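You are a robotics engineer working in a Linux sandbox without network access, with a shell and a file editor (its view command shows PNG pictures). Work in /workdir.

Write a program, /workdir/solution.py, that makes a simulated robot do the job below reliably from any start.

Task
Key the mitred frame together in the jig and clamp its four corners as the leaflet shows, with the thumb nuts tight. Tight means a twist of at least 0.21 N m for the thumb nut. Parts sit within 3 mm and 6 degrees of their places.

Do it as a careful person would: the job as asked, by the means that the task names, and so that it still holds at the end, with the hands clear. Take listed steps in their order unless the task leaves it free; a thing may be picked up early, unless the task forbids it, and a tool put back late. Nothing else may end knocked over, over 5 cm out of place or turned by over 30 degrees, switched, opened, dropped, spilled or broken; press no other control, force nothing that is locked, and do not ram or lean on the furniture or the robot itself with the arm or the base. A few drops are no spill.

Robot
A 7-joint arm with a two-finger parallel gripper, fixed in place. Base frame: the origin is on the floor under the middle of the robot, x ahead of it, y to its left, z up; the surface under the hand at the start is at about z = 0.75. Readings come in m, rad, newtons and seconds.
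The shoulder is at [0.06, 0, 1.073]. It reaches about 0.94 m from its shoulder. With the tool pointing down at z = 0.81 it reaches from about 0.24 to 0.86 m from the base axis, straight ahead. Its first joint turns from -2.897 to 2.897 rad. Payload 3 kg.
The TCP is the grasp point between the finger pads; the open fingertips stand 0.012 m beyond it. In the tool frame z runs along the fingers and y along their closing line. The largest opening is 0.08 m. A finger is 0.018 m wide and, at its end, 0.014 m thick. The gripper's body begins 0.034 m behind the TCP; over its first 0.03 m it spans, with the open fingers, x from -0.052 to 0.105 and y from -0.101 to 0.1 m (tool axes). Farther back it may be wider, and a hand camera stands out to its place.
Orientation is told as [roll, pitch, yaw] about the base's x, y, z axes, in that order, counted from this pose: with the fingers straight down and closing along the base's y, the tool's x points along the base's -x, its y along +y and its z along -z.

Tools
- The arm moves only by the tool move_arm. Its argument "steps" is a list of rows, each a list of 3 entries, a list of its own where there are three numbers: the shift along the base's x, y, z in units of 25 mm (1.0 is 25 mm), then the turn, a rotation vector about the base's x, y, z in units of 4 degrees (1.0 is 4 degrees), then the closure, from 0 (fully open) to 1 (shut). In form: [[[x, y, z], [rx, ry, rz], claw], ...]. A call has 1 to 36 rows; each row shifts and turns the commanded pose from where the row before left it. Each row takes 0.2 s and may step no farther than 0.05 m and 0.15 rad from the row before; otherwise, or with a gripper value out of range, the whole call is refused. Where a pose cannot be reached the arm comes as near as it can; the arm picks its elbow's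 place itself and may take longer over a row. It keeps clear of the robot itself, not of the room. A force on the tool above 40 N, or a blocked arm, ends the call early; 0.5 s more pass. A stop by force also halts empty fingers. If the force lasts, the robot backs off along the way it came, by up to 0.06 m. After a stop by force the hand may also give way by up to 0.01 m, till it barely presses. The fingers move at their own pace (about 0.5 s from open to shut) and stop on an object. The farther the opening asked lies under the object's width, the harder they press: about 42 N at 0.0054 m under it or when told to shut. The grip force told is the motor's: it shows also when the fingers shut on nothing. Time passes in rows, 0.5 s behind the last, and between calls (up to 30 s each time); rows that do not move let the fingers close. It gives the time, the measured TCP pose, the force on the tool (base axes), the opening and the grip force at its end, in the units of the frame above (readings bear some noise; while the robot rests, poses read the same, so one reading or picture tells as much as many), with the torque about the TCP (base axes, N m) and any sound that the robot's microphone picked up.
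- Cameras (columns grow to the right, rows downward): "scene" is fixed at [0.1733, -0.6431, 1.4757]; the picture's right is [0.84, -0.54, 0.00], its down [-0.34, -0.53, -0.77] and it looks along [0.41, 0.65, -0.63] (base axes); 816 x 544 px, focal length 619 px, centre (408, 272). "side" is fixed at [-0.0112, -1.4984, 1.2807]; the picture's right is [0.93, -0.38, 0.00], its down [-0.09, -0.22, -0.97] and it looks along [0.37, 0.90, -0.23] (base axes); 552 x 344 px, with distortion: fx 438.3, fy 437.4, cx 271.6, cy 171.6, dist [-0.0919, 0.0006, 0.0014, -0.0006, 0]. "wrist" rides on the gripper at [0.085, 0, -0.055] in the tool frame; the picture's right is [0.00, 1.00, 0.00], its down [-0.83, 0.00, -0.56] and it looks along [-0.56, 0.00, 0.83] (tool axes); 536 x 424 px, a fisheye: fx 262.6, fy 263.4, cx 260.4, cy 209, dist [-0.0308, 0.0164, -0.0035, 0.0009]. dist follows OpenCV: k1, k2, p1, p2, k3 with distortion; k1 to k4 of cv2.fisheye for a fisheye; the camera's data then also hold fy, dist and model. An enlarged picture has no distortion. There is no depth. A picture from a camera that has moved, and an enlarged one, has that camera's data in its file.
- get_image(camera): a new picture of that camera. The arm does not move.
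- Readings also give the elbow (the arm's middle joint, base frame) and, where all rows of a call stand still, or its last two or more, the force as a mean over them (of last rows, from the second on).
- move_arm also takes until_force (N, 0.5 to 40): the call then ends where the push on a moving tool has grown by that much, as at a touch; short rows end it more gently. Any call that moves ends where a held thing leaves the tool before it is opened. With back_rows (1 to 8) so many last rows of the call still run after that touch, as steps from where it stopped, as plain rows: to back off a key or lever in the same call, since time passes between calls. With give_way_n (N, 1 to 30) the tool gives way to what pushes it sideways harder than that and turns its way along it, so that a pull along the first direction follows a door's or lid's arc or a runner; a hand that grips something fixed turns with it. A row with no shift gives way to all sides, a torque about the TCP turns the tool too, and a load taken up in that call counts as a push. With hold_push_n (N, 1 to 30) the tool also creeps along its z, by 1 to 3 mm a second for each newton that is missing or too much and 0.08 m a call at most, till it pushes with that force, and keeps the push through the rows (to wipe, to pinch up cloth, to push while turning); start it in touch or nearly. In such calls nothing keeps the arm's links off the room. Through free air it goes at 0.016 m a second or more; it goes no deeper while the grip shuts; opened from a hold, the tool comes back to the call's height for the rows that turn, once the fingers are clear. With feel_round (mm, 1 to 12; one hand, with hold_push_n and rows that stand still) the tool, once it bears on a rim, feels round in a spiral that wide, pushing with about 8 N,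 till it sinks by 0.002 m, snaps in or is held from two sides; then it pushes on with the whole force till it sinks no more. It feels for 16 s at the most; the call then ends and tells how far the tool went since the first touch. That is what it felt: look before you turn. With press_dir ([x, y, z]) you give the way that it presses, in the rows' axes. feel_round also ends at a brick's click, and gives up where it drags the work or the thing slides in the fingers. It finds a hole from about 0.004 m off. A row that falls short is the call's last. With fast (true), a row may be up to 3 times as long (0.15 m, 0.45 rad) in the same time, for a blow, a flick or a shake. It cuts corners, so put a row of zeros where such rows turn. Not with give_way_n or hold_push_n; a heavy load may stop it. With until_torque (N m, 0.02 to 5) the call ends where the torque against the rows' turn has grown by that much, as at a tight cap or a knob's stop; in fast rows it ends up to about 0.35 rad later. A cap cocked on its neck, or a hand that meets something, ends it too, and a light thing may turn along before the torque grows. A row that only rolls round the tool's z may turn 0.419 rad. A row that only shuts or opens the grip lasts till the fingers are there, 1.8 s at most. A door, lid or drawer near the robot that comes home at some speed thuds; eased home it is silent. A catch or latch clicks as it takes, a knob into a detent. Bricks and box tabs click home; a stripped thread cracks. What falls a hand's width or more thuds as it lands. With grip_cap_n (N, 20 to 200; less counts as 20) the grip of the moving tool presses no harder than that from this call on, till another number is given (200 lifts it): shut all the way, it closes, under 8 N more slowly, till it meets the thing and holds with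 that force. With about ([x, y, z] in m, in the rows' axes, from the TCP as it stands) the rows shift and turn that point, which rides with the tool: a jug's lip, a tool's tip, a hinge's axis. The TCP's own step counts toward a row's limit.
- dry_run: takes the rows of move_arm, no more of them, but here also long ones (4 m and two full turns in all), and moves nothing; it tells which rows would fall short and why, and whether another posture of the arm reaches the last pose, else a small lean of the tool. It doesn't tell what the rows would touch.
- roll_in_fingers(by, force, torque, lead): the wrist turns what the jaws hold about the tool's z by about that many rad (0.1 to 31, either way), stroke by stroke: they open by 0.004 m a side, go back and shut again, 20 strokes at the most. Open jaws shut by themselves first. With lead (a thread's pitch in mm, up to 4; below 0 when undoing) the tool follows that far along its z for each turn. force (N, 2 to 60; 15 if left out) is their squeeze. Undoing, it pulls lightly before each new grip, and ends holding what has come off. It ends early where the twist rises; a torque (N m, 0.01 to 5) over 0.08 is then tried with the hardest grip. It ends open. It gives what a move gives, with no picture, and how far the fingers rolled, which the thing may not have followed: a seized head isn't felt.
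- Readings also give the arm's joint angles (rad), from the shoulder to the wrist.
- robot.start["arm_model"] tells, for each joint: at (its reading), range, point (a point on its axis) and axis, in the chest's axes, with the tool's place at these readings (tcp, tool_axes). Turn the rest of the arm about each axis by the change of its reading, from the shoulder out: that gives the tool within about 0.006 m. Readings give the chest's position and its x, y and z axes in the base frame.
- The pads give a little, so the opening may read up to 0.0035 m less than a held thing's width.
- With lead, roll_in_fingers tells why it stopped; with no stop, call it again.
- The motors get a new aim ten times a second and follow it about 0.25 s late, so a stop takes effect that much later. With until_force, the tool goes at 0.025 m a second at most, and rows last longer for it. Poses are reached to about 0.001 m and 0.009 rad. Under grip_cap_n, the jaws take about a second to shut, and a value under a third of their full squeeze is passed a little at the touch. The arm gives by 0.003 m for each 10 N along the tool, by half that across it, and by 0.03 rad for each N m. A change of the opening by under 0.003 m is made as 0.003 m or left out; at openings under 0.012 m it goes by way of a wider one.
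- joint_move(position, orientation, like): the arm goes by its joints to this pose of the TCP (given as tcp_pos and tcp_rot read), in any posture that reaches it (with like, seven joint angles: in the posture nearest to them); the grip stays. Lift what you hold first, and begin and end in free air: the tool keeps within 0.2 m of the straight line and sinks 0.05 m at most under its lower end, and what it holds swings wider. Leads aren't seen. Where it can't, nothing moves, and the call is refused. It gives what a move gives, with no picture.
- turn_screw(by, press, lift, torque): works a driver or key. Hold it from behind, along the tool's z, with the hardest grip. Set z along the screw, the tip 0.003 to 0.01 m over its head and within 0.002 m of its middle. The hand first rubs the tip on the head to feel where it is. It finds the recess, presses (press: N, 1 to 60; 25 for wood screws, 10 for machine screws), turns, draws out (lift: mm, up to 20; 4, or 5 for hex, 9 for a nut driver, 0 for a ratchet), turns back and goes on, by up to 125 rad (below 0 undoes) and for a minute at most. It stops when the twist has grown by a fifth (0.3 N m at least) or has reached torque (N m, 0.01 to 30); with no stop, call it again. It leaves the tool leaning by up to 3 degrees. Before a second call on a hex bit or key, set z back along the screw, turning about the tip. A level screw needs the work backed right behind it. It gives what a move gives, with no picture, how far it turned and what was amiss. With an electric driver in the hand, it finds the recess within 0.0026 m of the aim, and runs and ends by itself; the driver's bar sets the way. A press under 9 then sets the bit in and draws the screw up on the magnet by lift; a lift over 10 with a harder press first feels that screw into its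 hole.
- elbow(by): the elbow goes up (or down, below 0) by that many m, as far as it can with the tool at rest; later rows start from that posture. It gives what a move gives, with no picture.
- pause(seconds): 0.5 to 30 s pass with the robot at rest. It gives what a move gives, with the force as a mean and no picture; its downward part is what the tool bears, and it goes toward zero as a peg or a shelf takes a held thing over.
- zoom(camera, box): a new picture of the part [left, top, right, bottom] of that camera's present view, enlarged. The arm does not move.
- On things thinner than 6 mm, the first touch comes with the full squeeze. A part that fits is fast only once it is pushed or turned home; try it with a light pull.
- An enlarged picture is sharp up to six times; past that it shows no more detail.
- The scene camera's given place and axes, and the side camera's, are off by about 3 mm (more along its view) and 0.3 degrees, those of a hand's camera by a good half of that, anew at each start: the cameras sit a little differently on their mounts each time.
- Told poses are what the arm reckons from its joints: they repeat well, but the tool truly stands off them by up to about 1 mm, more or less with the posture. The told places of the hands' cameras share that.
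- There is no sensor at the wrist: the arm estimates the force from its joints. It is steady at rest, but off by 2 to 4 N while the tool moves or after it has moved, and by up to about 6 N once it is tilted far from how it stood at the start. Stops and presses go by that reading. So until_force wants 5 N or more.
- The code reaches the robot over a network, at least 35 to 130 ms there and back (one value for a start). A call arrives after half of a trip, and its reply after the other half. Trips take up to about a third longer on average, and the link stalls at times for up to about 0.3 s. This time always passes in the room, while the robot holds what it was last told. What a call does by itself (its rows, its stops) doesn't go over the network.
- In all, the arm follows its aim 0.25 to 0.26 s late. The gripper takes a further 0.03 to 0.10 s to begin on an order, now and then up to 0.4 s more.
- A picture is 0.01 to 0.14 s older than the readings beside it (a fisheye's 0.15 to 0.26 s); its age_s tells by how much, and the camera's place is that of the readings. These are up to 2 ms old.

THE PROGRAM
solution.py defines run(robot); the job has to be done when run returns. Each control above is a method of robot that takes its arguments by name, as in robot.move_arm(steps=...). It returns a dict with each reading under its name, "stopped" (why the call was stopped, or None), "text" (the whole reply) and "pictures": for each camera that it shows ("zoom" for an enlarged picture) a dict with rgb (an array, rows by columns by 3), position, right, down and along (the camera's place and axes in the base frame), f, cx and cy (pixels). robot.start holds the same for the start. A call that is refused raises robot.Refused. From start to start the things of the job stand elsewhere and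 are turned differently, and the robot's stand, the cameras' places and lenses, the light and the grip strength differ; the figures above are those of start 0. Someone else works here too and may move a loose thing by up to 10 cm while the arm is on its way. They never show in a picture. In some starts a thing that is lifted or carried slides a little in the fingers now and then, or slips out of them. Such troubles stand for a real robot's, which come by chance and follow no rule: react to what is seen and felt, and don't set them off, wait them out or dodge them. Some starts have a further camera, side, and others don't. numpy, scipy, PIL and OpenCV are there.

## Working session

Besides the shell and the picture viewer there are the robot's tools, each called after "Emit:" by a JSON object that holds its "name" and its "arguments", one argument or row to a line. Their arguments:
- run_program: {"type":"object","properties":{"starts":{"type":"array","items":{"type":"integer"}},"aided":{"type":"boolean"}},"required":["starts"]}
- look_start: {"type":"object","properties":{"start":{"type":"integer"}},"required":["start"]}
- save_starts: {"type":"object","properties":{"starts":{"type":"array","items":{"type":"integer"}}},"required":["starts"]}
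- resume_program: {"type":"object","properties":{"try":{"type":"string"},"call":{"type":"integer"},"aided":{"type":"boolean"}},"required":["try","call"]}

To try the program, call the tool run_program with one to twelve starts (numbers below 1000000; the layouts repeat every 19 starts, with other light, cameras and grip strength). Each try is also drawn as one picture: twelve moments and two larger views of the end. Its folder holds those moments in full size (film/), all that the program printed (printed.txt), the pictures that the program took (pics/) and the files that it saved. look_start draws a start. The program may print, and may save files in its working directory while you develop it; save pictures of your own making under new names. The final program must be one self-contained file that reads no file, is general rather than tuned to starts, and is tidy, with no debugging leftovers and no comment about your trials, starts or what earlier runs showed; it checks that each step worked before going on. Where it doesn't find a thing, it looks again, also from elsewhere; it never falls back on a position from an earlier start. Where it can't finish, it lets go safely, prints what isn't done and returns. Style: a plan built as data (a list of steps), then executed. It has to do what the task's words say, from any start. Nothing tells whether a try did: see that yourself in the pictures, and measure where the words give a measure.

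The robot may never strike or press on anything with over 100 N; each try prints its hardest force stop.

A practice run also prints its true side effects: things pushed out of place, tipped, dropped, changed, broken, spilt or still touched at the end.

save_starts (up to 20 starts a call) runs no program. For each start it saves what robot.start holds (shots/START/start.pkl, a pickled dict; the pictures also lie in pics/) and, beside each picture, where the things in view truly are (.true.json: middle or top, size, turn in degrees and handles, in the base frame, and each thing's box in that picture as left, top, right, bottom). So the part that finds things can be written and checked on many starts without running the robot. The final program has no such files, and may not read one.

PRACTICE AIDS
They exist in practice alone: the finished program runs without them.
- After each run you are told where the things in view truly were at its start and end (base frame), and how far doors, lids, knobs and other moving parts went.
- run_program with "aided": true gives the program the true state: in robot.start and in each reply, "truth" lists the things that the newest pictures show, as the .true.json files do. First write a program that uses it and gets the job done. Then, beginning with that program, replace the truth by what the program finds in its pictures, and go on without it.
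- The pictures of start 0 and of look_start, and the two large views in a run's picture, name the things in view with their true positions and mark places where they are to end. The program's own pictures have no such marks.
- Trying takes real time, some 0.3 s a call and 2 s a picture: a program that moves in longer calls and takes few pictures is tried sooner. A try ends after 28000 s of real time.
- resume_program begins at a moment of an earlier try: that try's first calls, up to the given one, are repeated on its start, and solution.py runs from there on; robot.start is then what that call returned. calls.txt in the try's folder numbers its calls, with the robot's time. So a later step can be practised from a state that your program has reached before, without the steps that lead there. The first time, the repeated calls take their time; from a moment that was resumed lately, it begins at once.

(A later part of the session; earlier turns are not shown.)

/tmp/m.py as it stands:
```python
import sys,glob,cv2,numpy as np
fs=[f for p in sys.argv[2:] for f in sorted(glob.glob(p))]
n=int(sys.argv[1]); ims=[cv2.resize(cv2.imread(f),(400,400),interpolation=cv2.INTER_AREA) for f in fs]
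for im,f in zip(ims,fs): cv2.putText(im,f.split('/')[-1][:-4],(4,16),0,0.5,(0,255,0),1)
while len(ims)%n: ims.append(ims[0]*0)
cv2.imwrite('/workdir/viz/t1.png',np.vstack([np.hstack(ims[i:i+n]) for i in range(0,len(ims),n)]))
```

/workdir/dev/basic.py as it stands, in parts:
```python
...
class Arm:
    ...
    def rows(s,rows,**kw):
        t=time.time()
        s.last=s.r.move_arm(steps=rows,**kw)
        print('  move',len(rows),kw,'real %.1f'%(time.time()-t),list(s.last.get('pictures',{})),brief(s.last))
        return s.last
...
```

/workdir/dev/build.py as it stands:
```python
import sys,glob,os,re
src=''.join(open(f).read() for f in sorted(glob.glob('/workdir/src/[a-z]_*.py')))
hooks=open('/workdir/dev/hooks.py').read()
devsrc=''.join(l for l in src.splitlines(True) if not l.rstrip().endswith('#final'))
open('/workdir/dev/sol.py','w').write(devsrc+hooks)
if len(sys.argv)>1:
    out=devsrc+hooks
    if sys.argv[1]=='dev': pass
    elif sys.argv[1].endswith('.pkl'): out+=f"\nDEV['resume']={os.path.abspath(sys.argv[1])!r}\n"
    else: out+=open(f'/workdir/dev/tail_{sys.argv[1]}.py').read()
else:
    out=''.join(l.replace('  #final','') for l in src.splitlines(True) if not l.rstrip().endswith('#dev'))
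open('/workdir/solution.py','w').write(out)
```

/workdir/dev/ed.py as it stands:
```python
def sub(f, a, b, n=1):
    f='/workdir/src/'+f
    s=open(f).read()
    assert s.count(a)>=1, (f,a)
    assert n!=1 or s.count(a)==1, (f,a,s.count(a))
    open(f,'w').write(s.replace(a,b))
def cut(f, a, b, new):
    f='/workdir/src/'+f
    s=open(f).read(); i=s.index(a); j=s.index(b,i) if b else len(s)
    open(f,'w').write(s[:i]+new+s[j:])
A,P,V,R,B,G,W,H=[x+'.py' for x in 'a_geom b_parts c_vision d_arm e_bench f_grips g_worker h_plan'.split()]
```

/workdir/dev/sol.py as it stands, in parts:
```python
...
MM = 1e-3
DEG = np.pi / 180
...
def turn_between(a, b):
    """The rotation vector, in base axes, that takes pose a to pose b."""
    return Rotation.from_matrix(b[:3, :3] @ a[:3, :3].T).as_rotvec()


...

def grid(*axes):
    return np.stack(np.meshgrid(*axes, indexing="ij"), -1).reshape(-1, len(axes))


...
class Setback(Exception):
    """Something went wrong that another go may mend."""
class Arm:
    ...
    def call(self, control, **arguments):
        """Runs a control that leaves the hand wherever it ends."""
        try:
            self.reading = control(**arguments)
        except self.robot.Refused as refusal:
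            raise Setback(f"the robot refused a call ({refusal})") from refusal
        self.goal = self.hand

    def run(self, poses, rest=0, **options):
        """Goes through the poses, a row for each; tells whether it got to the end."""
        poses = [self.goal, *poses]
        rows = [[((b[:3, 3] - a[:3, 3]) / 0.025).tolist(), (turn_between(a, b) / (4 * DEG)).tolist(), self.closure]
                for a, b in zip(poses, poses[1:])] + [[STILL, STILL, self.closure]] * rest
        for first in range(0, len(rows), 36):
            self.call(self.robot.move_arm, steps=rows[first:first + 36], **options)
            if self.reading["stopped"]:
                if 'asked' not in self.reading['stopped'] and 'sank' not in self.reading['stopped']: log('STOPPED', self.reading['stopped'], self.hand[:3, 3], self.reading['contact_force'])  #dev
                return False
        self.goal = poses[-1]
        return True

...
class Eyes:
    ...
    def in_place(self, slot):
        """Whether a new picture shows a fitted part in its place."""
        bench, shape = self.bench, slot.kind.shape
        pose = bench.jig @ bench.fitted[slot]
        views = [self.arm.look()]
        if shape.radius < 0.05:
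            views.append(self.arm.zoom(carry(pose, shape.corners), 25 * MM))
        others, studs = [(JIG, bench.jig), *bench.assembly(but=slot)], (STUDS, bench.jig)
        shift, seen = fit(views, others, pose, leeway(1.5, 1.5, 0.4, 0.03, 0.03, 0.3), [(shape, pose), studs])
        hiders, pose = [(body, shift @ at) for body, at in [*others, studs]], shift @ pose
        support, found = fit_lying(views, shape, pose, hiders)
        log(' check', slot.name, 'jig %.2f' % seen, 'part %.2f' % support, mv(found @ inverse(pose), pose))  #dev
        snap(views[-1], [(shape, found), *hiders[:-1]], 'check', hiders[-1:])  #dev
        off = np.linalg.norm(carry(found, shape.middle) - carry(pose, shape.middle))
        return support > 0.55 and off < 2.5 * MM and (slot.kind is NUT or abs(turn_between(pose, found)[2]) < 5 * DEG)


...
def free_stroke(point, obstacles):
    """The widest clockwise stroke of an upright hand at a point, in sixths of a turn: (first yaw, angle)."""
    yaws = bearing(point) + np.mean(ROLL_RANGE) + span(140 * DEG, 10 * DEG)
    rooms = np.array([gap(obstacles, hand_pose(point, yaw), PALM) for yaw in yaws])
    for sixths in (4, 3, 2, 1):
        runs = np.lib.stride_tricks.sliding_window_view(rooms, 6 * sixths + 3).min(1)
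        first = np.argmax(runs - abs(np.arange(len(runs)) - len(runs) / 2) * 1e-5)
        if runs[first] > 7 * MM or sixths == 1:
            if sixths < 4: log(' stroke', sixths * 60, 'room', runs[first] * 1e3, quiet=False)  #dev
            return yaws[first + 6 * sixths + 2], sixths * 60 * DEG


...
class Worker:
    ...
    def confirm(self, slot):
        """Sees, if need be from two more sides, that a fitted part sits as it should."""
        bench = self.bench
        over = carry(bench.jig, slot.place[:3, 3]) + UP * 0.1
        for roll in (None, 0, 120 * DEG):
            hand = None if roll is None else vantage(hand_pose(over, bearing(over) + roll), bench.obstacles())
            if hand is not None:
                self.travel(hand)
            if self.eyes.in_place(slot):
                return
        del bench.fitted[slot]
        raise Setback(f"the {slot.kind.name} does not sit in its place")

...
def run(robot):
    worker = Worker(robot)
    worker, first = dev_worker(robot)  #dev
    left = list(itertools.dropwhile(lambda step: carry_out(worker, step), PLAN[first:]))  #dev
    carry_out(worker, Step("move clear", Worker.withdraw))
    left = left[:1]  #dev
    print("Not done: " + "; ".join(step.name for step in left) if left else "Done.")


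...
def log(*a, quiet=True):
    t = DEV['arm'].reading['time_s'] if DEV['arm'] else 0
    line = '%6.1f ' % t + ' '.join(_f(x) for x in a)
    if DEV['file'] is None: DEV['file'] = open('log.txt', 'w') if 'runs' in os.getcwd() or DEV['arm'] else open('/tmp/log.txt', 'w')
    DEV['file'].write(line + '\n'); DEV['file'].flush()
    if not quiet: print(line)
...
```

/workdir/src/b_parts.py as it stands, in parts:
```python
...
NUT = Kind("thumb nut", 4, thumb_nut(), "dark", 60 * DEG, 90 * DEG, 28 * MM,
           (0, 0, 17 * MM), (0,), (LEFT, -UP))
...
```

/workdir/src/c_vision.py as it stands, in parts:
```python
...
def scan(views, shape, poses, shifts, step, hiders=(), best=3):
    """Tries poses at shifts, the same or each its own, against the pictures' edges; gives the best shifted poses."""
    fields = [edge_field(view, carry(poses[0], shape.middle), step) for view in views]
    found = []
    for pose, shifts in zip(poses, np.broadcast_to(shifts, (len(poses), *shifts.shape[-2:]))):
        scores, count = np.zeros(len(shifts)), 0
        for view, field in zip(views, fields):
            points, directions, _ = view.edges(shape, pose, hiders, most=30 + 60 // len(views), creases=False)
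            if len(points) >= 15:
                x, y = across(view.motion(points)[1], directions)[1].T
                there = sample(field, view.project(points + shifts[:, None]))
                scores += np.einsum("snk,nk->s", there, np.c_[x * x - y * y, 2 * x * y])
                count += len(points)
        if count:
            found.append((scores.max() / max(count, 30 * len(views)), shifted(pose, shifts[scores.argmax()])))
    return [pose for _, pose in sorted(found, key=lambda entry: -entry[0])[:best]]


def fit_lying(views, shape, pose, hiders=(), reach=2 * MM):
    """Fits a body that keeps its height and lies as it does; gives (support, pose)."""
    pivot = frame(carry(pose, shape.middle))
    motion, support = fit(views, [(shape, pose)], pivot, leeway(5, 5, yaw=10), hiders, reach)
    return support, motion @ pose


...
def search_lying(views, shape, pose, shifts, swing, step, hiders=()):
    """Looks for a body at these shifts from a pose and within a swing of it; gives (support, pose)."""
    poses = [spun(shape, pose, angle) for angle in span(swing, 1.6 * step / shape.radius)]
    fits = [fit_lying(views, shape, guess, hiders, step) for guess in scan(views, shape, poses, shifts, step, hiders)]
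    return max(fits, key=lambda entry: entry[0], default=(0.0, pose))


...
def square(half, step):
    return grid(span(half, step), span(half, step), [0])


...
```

View /workdir/viz/t1.png

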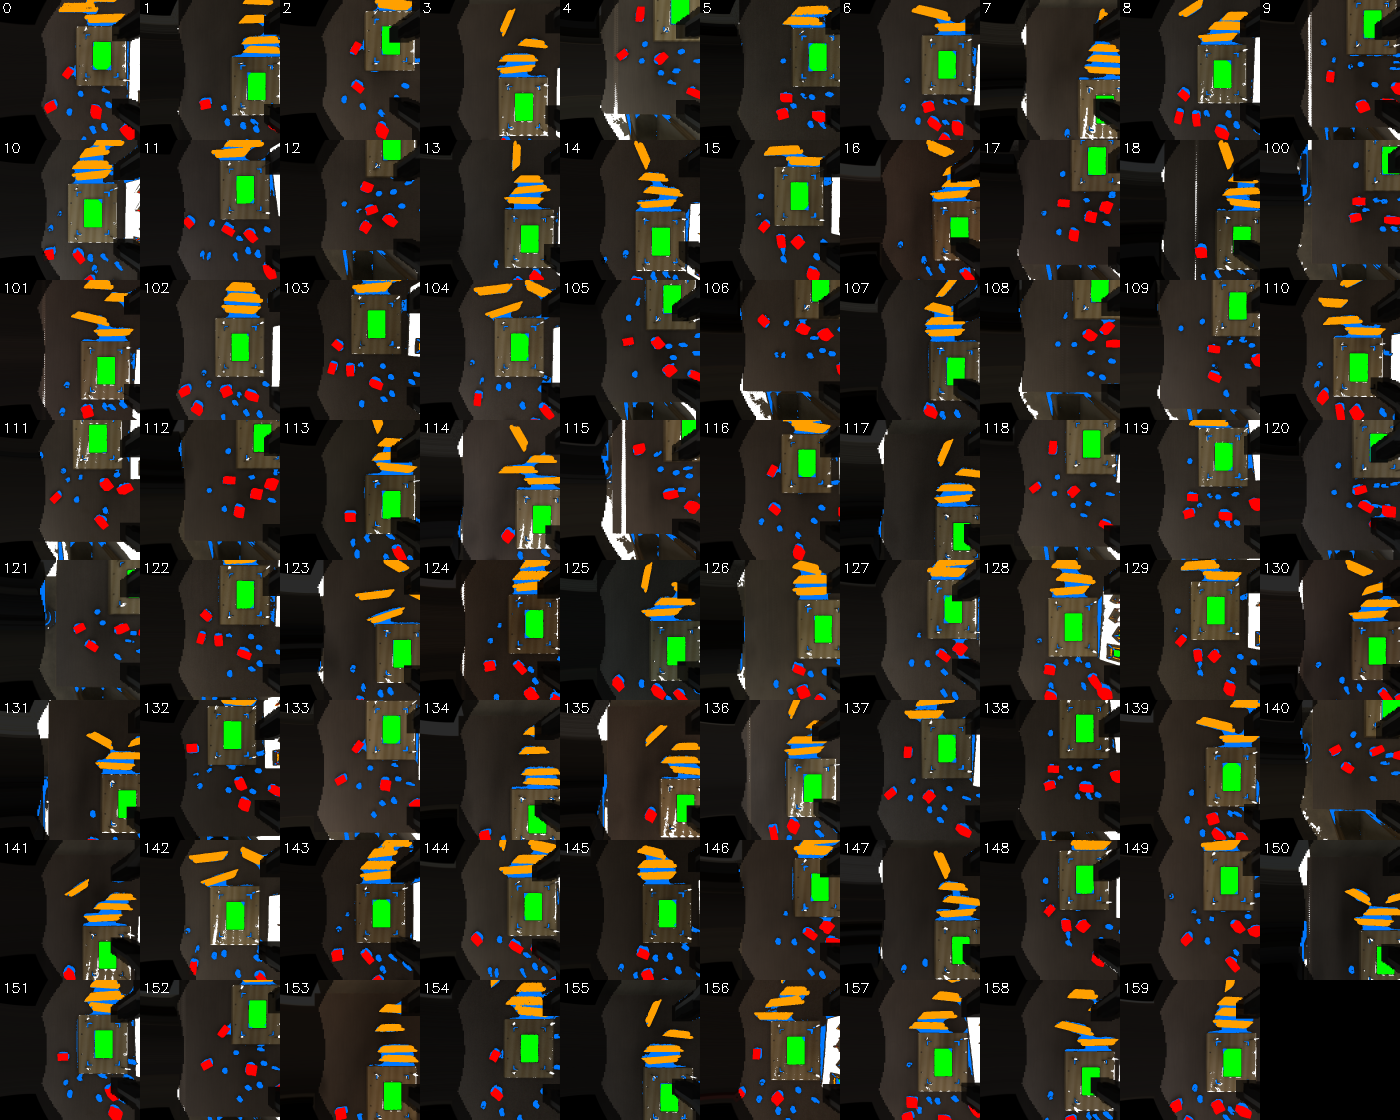

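```bash
cd /workdir && cat > /tmp/e6.py <<'EOF'
from ed import *
sub(B,'''        support, found = fit_lying(views, shape, pose, hiders)
        log(' check',''','''        swing = NUT.period / 2 if slot.kind is NUT else 0
        support, found = max(fit_lying(views, shape, pose, hiders),
                             search_lying(views, shape, pose, square(2 * MM, MM), swing, MM, hiders), key=first)
        log(' check',''')
sub(B,"and (slot.kind is NUT or abs(turn_between(pose, found)[2]) < 5 * DEG)","and abs(turn_between(pose, found)[2]) < 5 * DEG + 2 * swing")
sub(A,'''def grid(*axes):''','''def first(entry):
    return entry[0]


def grid(*axes):''')
for f in (V,G):
    s=open('/workdir/src/'+f).read()
    s=s.replace('key=lambda entry: entry[0]','key=first').replace('key=lambda entry: -entry[0]','key=first, reverse=True')
    open('/workdir/src/'+f,'w').write(s)
sub(R,'''        for first in range(0, len(rows), 36):
            self.call(self.robot.move_arm, steps=rows[first:first + 36], **options)''','''        for start in range(0, len(rows), 36):
            self.call(self.robot.move_arm, steps=rows[start:start + 36], **options)''')
sub(G,'''        first = np.argmax(runs - abs(np.arange(len(runs)) - len(runs) / 2) * 1e-5)
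        if runs[first] > 7 * MM or sixths == 1:''','''        best = np.argmax(runs - abs(np.arange(len(runs)) - len(runs) / 2) * 1e-5)
        if runs[best] > 7 * MM or sixths == 1:''')
sub(G,"runs[first] * 1e3","runs[best] * 1e3")
sub(G,"yaws[first + 6","yaws[best + 6")
sub(H,"worker, first = dev_worker","worker, begin = dev_worker")
sub(H,"PLAN[first:]","PLAN[begin:]")
sub(W,'''        del bench.fitted[slot]
        raise Setback(f"the {slot.kind.name} does not sit in its place")''','''        if slot.kind is not NUT:    # whether a nut is still on its stud, the next grip on it tells
            del bench.fitted[slot]
        raise Setback(f"the {slot.kind.name} does not sit in its place")''')
EOF
dev/py /tmp/e6.py && python3 dev/build.py dev && grep -n "\bfirst\b" src/*.py | grep -v "key=first" | cut -c1-140; dev/lg 025_start15 60 420 190 'patch|still|held|sight|miss|centre|option|pin|checkpoint|check ' | head -50
```

```text
src/a_geom.py:74:def first(entry):
src/a_geom.py:120:        first, last = ends.min(1).clip(0, 1), ends.max(1).clip(0, 1)
src/a_geom.py:121:        hits = self.crossings(points[:, :2] + ways[:, :2] * first[:, None], ways[:, :2] * (last - first)[:, None])
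src/a_geom.py:122:        return (last > first) & ((hits < 1).any(1) | (np.isfinite(hits).sum(1) % 2 == 1))
src/b_parts.py:132:    """The fingers' extents (x, y, z) in tool axes: first the two tips, then their two shanks."""
src/b_parts.py:155:    rim: float          # how far above its place the part can first strike something
src/c_vision.py:352:        """The connected patches of a mask that have at least this area, each as a mask, the largest first."""
src/f_grips.py:138:    """The widest clockwise stroke of an upright hand at a point, in sixths of a turn: (first yaw, angle)."""
src/g_worker.py:83:        """Looks over the table until everything is accounted for: first from over the hand, then from elsewhere."""
src/g_worker.py:228:        """Gets a part for the slot into the hand. What lies on the jig comes first."""
  63.4 picked long moulding [0.5752,0.3318,0.759] up [0.,0.,1.] lean [0.,0.,0.] askew [0,0,0] reach 0.198 w 35.400 36.000 open 48.000 err [-0.1205,0.0851,-0.7033] [2.0, 0.2, 0.2] 40.200
  68.0  held 0.89 long moulding [-0.15 0.27 -0.19|1.8 4.9 1.4] w 35.400
  68.0  sight jig 0.99 [0.05 0.04 0.24|0.1 -0.1 -1.0]
  68.0   miss 0.548 [0.34,0.,-44.39,0.,0.,1.7]
  69.8  held 0.87 long moulding [-0.05 0.27 -0.19|0.9 3.5 1.3] w 35.400
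  69.8  sight jig 0.98 [0.27 0.17 0.03|0.0 -0.0 -0.2]
  69.8   miss 0.461 [0.15,-0.28,0.18,0.,0.,2.03]
  71.6  lowered far long moulding -0.082 [-0.2, 0.2, 0.8] True
  74.0  check far long moulding jig 0.95 part 0.85 [-0.32 -0.28 0.00|0.0 -0.0 -0.7]
  74.0 checkpoint 60 fit the near long moulding real 91.682
  78.4 pin long moulding 0.863 [0.57 -0.57 0.00|0.0 0.0 0.1]
  84.6 picked long moulding [0.7115,0.2663,0.759] up [0.,0.,1.] lean [0.,0.,0.] askew [0,0,0] reach 0.109 w 35.400 36.000 open 44.000 err [-0.0459,-0.1513,-0.0752] [-0.1, 0.7, 0.8] 40.400
  89.0 STOPPED stopped in row 20: the held thing left the tool; the commanded pose is now the measured one [0.5936,0.0364,0.8434] [0.1, 0.8, 0.7]
  89.0 SETBACK fit the near long moulding the long moulding slipped out of the fingers
 109.0   option long moulding 0.81 [0.0287,-0.0151,0.9995] True
 109.0 make out long moulding 0.808 [0.5917,0.0503,0.7808] up [0.0287,-0.0151,0.9995]
 109.0 survey [1, 2, 4, 4, 4] missing 0 jig [0.6655,0.051] leaflet (array([0.87805069, 0.03457854]), (-0.012738830695099316))
 117.1 pin long moulding 0.843 [-0.16 0.18 0.01|-0.0 0.0 -0.2]
 124.1 picked long moulding [0.5919,0.0505,0.7808] up [0.0287,-0.0151,0.9995] lean [0.,0.,0.] askew [-0.0003,-0.0151,-0.] reach 0.212 w 35.400 36.000 open 48.356 err [-0.7925,-0.1725,-0.2966
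 131.4 put down long moulding [0.37,0.171,0.75] up [0.,0.,1.] lean [0.0117,0.0263,0.] 1.108
 146.0 unwound [-0.65,-0.59,0.88,2.52,0.5,1.08,0.29] [0.23,-0.38,0.05,2.55,0.02,0.97,0.68]
 155.7   option long moulding 0.73 [0.0006,0.0063,1.] True
 155.7   option long moulding 0.44 [-0.0041,0.9977,-0.0675] True
 155.7   option long moulding 0.45 [-0.0034,-0.9979,0.0644] True
 155.7   option long moulding 0.73 [0.0008,0.0063,1.] True
 155.7   option long moulding 0.73 [0.0006,0.0062,1.] True
 155.7   option long moulding 0.73 [0.0009,0.0065,1.] True
 155.7   option long moulding 0.73 [0.0009,0.0063,1.] True
 155.7 make out long moulding 0.730 [0.3698,0.1706,0.7595] up [0.0006,0.0063,1.]
 178.5 pin long moulding 0.923 [-0.50 -0.04 0.00|0.0 0.0 0.2]
 185.0 picked long moulding [0.3693,0.1707,0.759] up [0.,0.,1.] lean [0.,0.,0.] askew [0,0,0] reach 0.051 w 35.400 36.000 open 48.000 err [-0.3047,0.505,0.5231] [0.2, 1.2, 1.6] 40.700
 187.0 STOPPED stopped in row 6: the held thing left the tool; the commanded pose is now the measured one [0.3987,0.1561,0.8513] [0.4, 1.2, -1.2]
 187.0 SETBACK fit the near long moulding the long moulding slipped out of the fingers
 211.4   option long moulding 0.70 [0.0004,-0.022,0.9998] True
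 211.4   option long moulding 0.34 [0.0037,0.9979,-0.0644] True
 211.4   option long moulding 0.34 [-0.0119,-0.9983,0.0567] True
 211.4   option long moulding 0.71 [-0.0003,-0.0173,0.9998] True
 211.4   option long moulding 0.70 [0.0005,-0.0222,0.9998] True
 211.4   option long moulding 0.70 [0.0004,-0.0222,0.9998] True
 211.4   option long moulding 0.70 [0.0006,-0.0224,0.9997] True
 211.4 make out long moulding 0.710 [0.3742,0.1655,0.7601] up [-0.0003,-0.0173,0.9998]
 211.4 survey [1, 2, 4, 4, 4] missing 0 jig [0.6655,0.051] leaflet (array([0.87805069, 0.03457854]), (-0.012738830695099316))
 232.4 pin long moulding 0.953 [-0.92 0.18 0.00|0.0 0.0 -0.6]
 238.9 picked long moulding [0.3735,0.1661,0.759] up [0.,0.,1.] lean [0.,0.,0.] askew [0,0,0] reach 0.052 w 35.400 36.000 open 48.000 err [0.07,-0.4368,-0.1551] [0.3, 1.0, -0.4] 39.800
 243.1  held 0.88 long moulding [0.42 0.55 -0.24|-0.5 -1.3 2.6] w 35.400
 243.1  sight jig 0.90 [-0.21 -0.01 0.29|0.1 0.2 -1.9]
 243.1   miss 2.042 [1.08,1.56,-44.49,0.,0.,2.3]
 244.9  held 0.90 long moulding [0.42 0.56 -0.28|0.4 -0.5 2.8] w 35.400
 244.9  sight jig 0.84 [0.12 -0.08 -0.01|-0.0 0.0 -0.1]
 244.9   miss 0.799 [-0.22,-0.55,-0.41,0.,0.,2.6]
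```

```bash
cd /workdir && for r in 025_start12 025_start13; do echo $r; dev/lg $r 0 1050 170 | grep -E "gone|SETBACK|make out|survey|put down|met|tight way|felt" | cut -c1-170; done; echo 15;  dev/lg 025_start15 250 1600 170 | grep -E "gone|SETBACK|make out|survey|put down|met|tight way|felt" | cut -c1-170
```

```text
025_start12
  73.2 make out short moulding 0.000 [0.6322,0.3813,0.774] up [0.,0.,1.]
  99.5 make out short moulding 0.000 [0.5663,0.38,0.774] up [0.,0.,1.]
 125.8 make out short moulding 0.000 [0.6471,0.4582,0.774] up [0.,0.,1.]
 161.1 make out short moulding 0.221 [0.5765,0.5181,0.8103] up [0.6711,-0.7402,0.0426]
 205.0 survey [2, 2, 4, 4, 4] missing 0 jig [0.6649,0.151] leaflet (array([0.87756791, 0.14964382]), (0.03345298122124043))
 289.3  felt left short moulding -0.701 0.0, 1.0]] stopped in row 2: it sank and bears again, or is held from two sides; the commanded pose is now the measured one
 311.3 put down short moulding [0.46,0.511,0.75] up [0.,0.,1.] lean [0.282,-0.3325,0.] 0.479
 328.3 make out short moulding 0.771 [0.46,0.5126,0.759] up [0.002,-0.015,0.9999]
 427.3  felt far right butterfly key -0.196 0]] stopped in row 2: it sank and bears again, or is held from two sides; the commanded pose is now the measured one
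 453.8 put down butterfly key [0.43,0.061,0.75] up [0.,0.,1.] lean [0.0031,-0.0085,0.] 0.279
 471.6 make out butterfly key 0.870 [0.4311,0.0602,0.7645] up [-0.0077,0.0022,1.]
 491.1 SETBACK fit the near left butterfly key the butterfly key slipped out of the fingers
 509.9 make out butterfly key 0.577 [0.4585,0.0907,0.7645] up [-0.003,0.0004,1.]
 509.9 survey [0, 0, 2, 4, 4] missing 0 jig [0.6649,0.151] leaflet (array([0.87756791, 0.14964382]), (0.03345298122124043))
 553.8 gone butterfly key [0.8717,-0.2235,0.7644] 0.449 1.271 0.163
 553.8 SETBACK fit the near right butterfly key the butterfly key is not where it was
 576.0 make out butterfly key 0.683 [0.8715,-0.2241,0.7639] up [-0.0016,-0.0011,1.]
 576.0 survey [0, 0, 1, 4, 4] missing 0 jig [0.6649,0.151] leaflet (array([0.87756791, 0.14964382]), (0.03345298122124043))
 591.2 gone butterfly key [0.8715,-0.2241,0.7644] 0.360 0.403 0.163
 591.2 SETBACK fit the near right butterfly key the butterfly key is not where it was
 613.2 make out butterfly key 0.701 [0.8713,-0.224,0.7643] up [0.001,0.004,1.]
 613.2 survey [0, 0, 1, 4, 4] missing 0 jig [0.6649,0.151] leaflet (array([0.87756791, 0.14964382]), (0.03345298122124043))
 628.1 gone butterfly key [0.8713,-0.224,0.7644] 0.478 0.073 0.163
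 628.1 SETBACK fit the near right butterfly key the butterfly key is not where it was
 649.7 make out butterfly key 0.715 [0.8715,-0.2239,0.7639] up [-0.005,0.0015,1.]
 649.7 survey [0, 0, 1, 4, 4] missing 0 jig [0.6649,0.151] leaflet (array([0.87756791, 0.14964382]), (0.03345298122124043))
 682.5 put down butterfly key [0.64,-0.179,0.75] up [0.,0.,1.] lean [0.5406,0.4526,0.] 0.379
 699.3 make out butterfly key 0.656 [0.6405,-0.1789,0.7645] up [0.0033,0.0021,1.]
 855.3 put down hold-down [0.5575,-0.2453,0.75] up [0.,0.,1.] lean [-0.007,-0.0006,0.] 0.179
 878.4 make out hold-down 0.769 [0.5498,-0.2392,0.7649] up [0.0026,-0.0157,0.9999]
 929.7 SETBACK screw on the far left thumb nut the thumb nut slipped out of the fingers
 974.1 make out thumb nut 0.746 [0.7669,-0.183,0.7631] up [-0.0041,0.9999,-0.01]
 974.1 survey [0, 0, 0, 0, 4] missing 0 jig [0.6649,0.151] leaflet (array([0.87756791, 0.14964382]), (0.03345298122124043))
025_start13
  45.1 survey [2, 2, 4, 4, 4] missing 0 jig [0.6654,0.0492] leaflet (array([0.85737804, 0.03051531]), (-0.029091470806560365))
  81.4  felt far long moulding -0.038 0]] stopped in row 2: it sank and bears again, or is held from two sides; the commanded pose is now the measured one
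 156.5  felt right short moulding -0.385 0]] stopped in row 2: it sank and bears again, or is held from two sides; the commanded pose is now the measured one
 185.4  felt far left butterfly key -0.215 0]] stopped in row 2: it sank and bears again, or is held from two sides; the commanded pose is now the measured one
 217.1  felt far right butterfly key 0.058 0]] stopped in row 2: it sank and bears again, or is held from two sides; the commanded pose is now the measured one
 253.8 gone butterfly key [0.8749,-0.3718,0.7643] 0.403 0.183 0.140
 253.8 SETBACK fit the near right butterfly key the butterfly key is not where it was
 275.4 make out butterfly key 0.792 [0.8747,-0.3711,0.7654] up [0.009,0.0009,1.]
 275.4 survey [0, 0, 1, 4, 4] missing 0 jig [0.6654,0.0492] leaflet (array([0.85737804, 0.03051531]), (-0.029091470806560365))
 304.9 put down butterfly key [0.58,-0.3708,0.75] up [0.,0.,1.] lean [-0.4584,0.5331,0.] -0.525
 332.6 make out butterfly key 0.686 [0.581,-0.3716,0.7644] up [0.0007,0.0001,1.]
 439.2  felt far right hold-down -0.279 0]]
 475.6  felt near left hold-down -0.441 0]] stopped in row 2: it sank and bears again, or is held from two sides; the commanded pose is now the measured one
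 500.7 put down hold-down [0.6475,-0.2571,0.75] up [0.,0.,1.] lean [-0.3094,-0.3723,0.] 0.052
 517.0 make out hold-down 0.795 [0.6473,-0.2583,0.7655] up [-0.002,-0.0258,0.9997]
 915.9  felt near left thumb nut 6.948 0]] stopped in row 2: it sank and bears again, or is held from two sides; the commanded pose is now the measured one
15
 264.3 SETBACK fit the left short moulding the short moulding slipped out of the fingers
 293.2 make out short moulding 0.839 [0.5193,0.4282,0.7599] up [0.0009,0.0164,0.9999]
 293.2 survey [0, 2, 4, 4, 4] missing 0 jig [0.6655,0.051] leaflet (array([0.87805069, 0.03457854]), (-0.012738830695099316))
 330.1  felt left short moulding -1.336 01, 0.0002, 1.0]]
 351.7 put down short moulding [0.52,0.441,0.75] up [0.,0.,1.] lean [0.1226,-0.3289,0.] 0.023
 373.3 make out short moulding 0.728 [0.5212,0.4413,0.7598] up [-0.0011,-0.0117,0.9999]
 422.1  felt right short moulding -0.618 0.0, 1.0]] stopped in row 2: it sank and bears again, or is held from two sides; the commanded pose is now the measured one
 453.7  felt far left butterfly key -0.136 0.0, 1.0]] stopped in row 2: it sank and bears again, or is held from two sides; the commanded pose is now the measured one
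 479.0  felt far right butterfly key 0.211 0]] stopped in row 2: it sank and bears again, or is held from two sides; the commanded pose is now the measured one
 517.0  felt near left butterfly key -0.278 0]] stopped in row 2: it sank and bears again, or is held from two sides; the commanded pose is now the measured one
 551.2 put down butterfly key [0.61,0.291,0.75] up [0.,0.,1.] lean [-0.3443,-0.0571,0.] -0.177
 570.1 make out butterfly key 0.554 [0.6101,0.2919,0.7653] up [-0.0219,0.0219,0.9995]
 698.9 put down hold-down [0.6083,-0.3187,0.75] up [0.,0.,1.] lean [-0.1707,0.0283,0.] 0.713
 718.5 make out hold-down 0.714 [0.6122,-0.3104,0.7655] up [0.0027,0.0009,1.]
1301.4 SETBACK screw on the near right thumb nut the thumb nut slipped out of the fingers
1342.8 make out thumb nut 0.866 [0.8795,-0.2831,0.764] up [-0.0034,1.,0.0019]
1342.8 survey [0, 0, 0, 0, 1] missing 0 jig [0.6655,0.051] leaflet (array([0.87805069, 0.03457854]), (-0.012738830695099316))
1365.0 put down thumb nut [0.6441,-0.2419,0.7607] up [-0.4355,0.7465,0.5031] lean [-0.4548,0.2595,0.] -0.078
1381.5 make out thumb nut 0.598 [0.6481,-0.2335,0.76] up [0.0009,-0.0026,1.]
```

```bash
cd /workdir && python3 /tmp/m.py 3 'runs/025_start15/snaps/*_00570_*' 'runs/025_start12/snaps/*_00509_*' 'runs/025_start15/snaps/*_01381_*'; grep -h "  still" runs/02[2-5]*/log.txt | awk '{s=$(NF-1); b=int(s*10); h[b]++} END {for (i=0;i<=10;i++) printf "%d:%d ", i, h[i]; print ""}'; grep -h " gone" runs/02[2-5]*/log.txt runs/018*/log.txt | cut -c1-100
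```

```text
0:2 1:0 2:1 3:5 4:11 5:36 6:76 7:127 8:243 9:246 10:4 
  56.2 gone long moulding [0.6469,0.2724,0.7589] 0.076 1.619 0.163
1779.3 gone thumb nut [0.6967,-0.1604,0.7594] 0.000 1.414 0.151
 553.8 gone butterfly key [0.8717,-0.2235,0.7644] 0.449 1.271 0.163
 591.2 gone butterfly key [0.8715,-0.2241,0.7644] 0.360 0.403 0.163
 628.1 gone butterfly key [0.8713,-0.224,0.7644] 0.478 0.073 0.163
1408.7 gone thumb nut [0.7669,-0.183,0.7631] 0.311 0.144 0.241
1514.5 gone thumb nut [0.767,-0.183,0.7636] 0.280 0.818 0.241
1783.2 gone thumb nut [0.7668,-0.1829,0.7635] 0.319 0.493 0.241
 253.8 gone butterfly key [0.8749,-0.3718,0.7643] 0.403 0.183 0.140
1110.3 gone thumb nut [0.7727,0.0122,0.8067] 0.487 1.765 0.147
  84.9 gone long moulding [0.6446,0.3885,0.7591]
  92.2 gone butterfly key [0.8379,0.1747,0.7644]
  33.0 gone thumb nut [0.6566,-0.3679,0.7595]
 461.7 gone thumb nut [0.531,-0.271,0.7595]
 128.6 gone short moulding [0.6971,0.5358,0.759]
 427.3 gone thumb nut [0.6298,-0.4064,0.7595]
 763.0 gone thumb nut [0.6301,-0.4062,0.7595]
```

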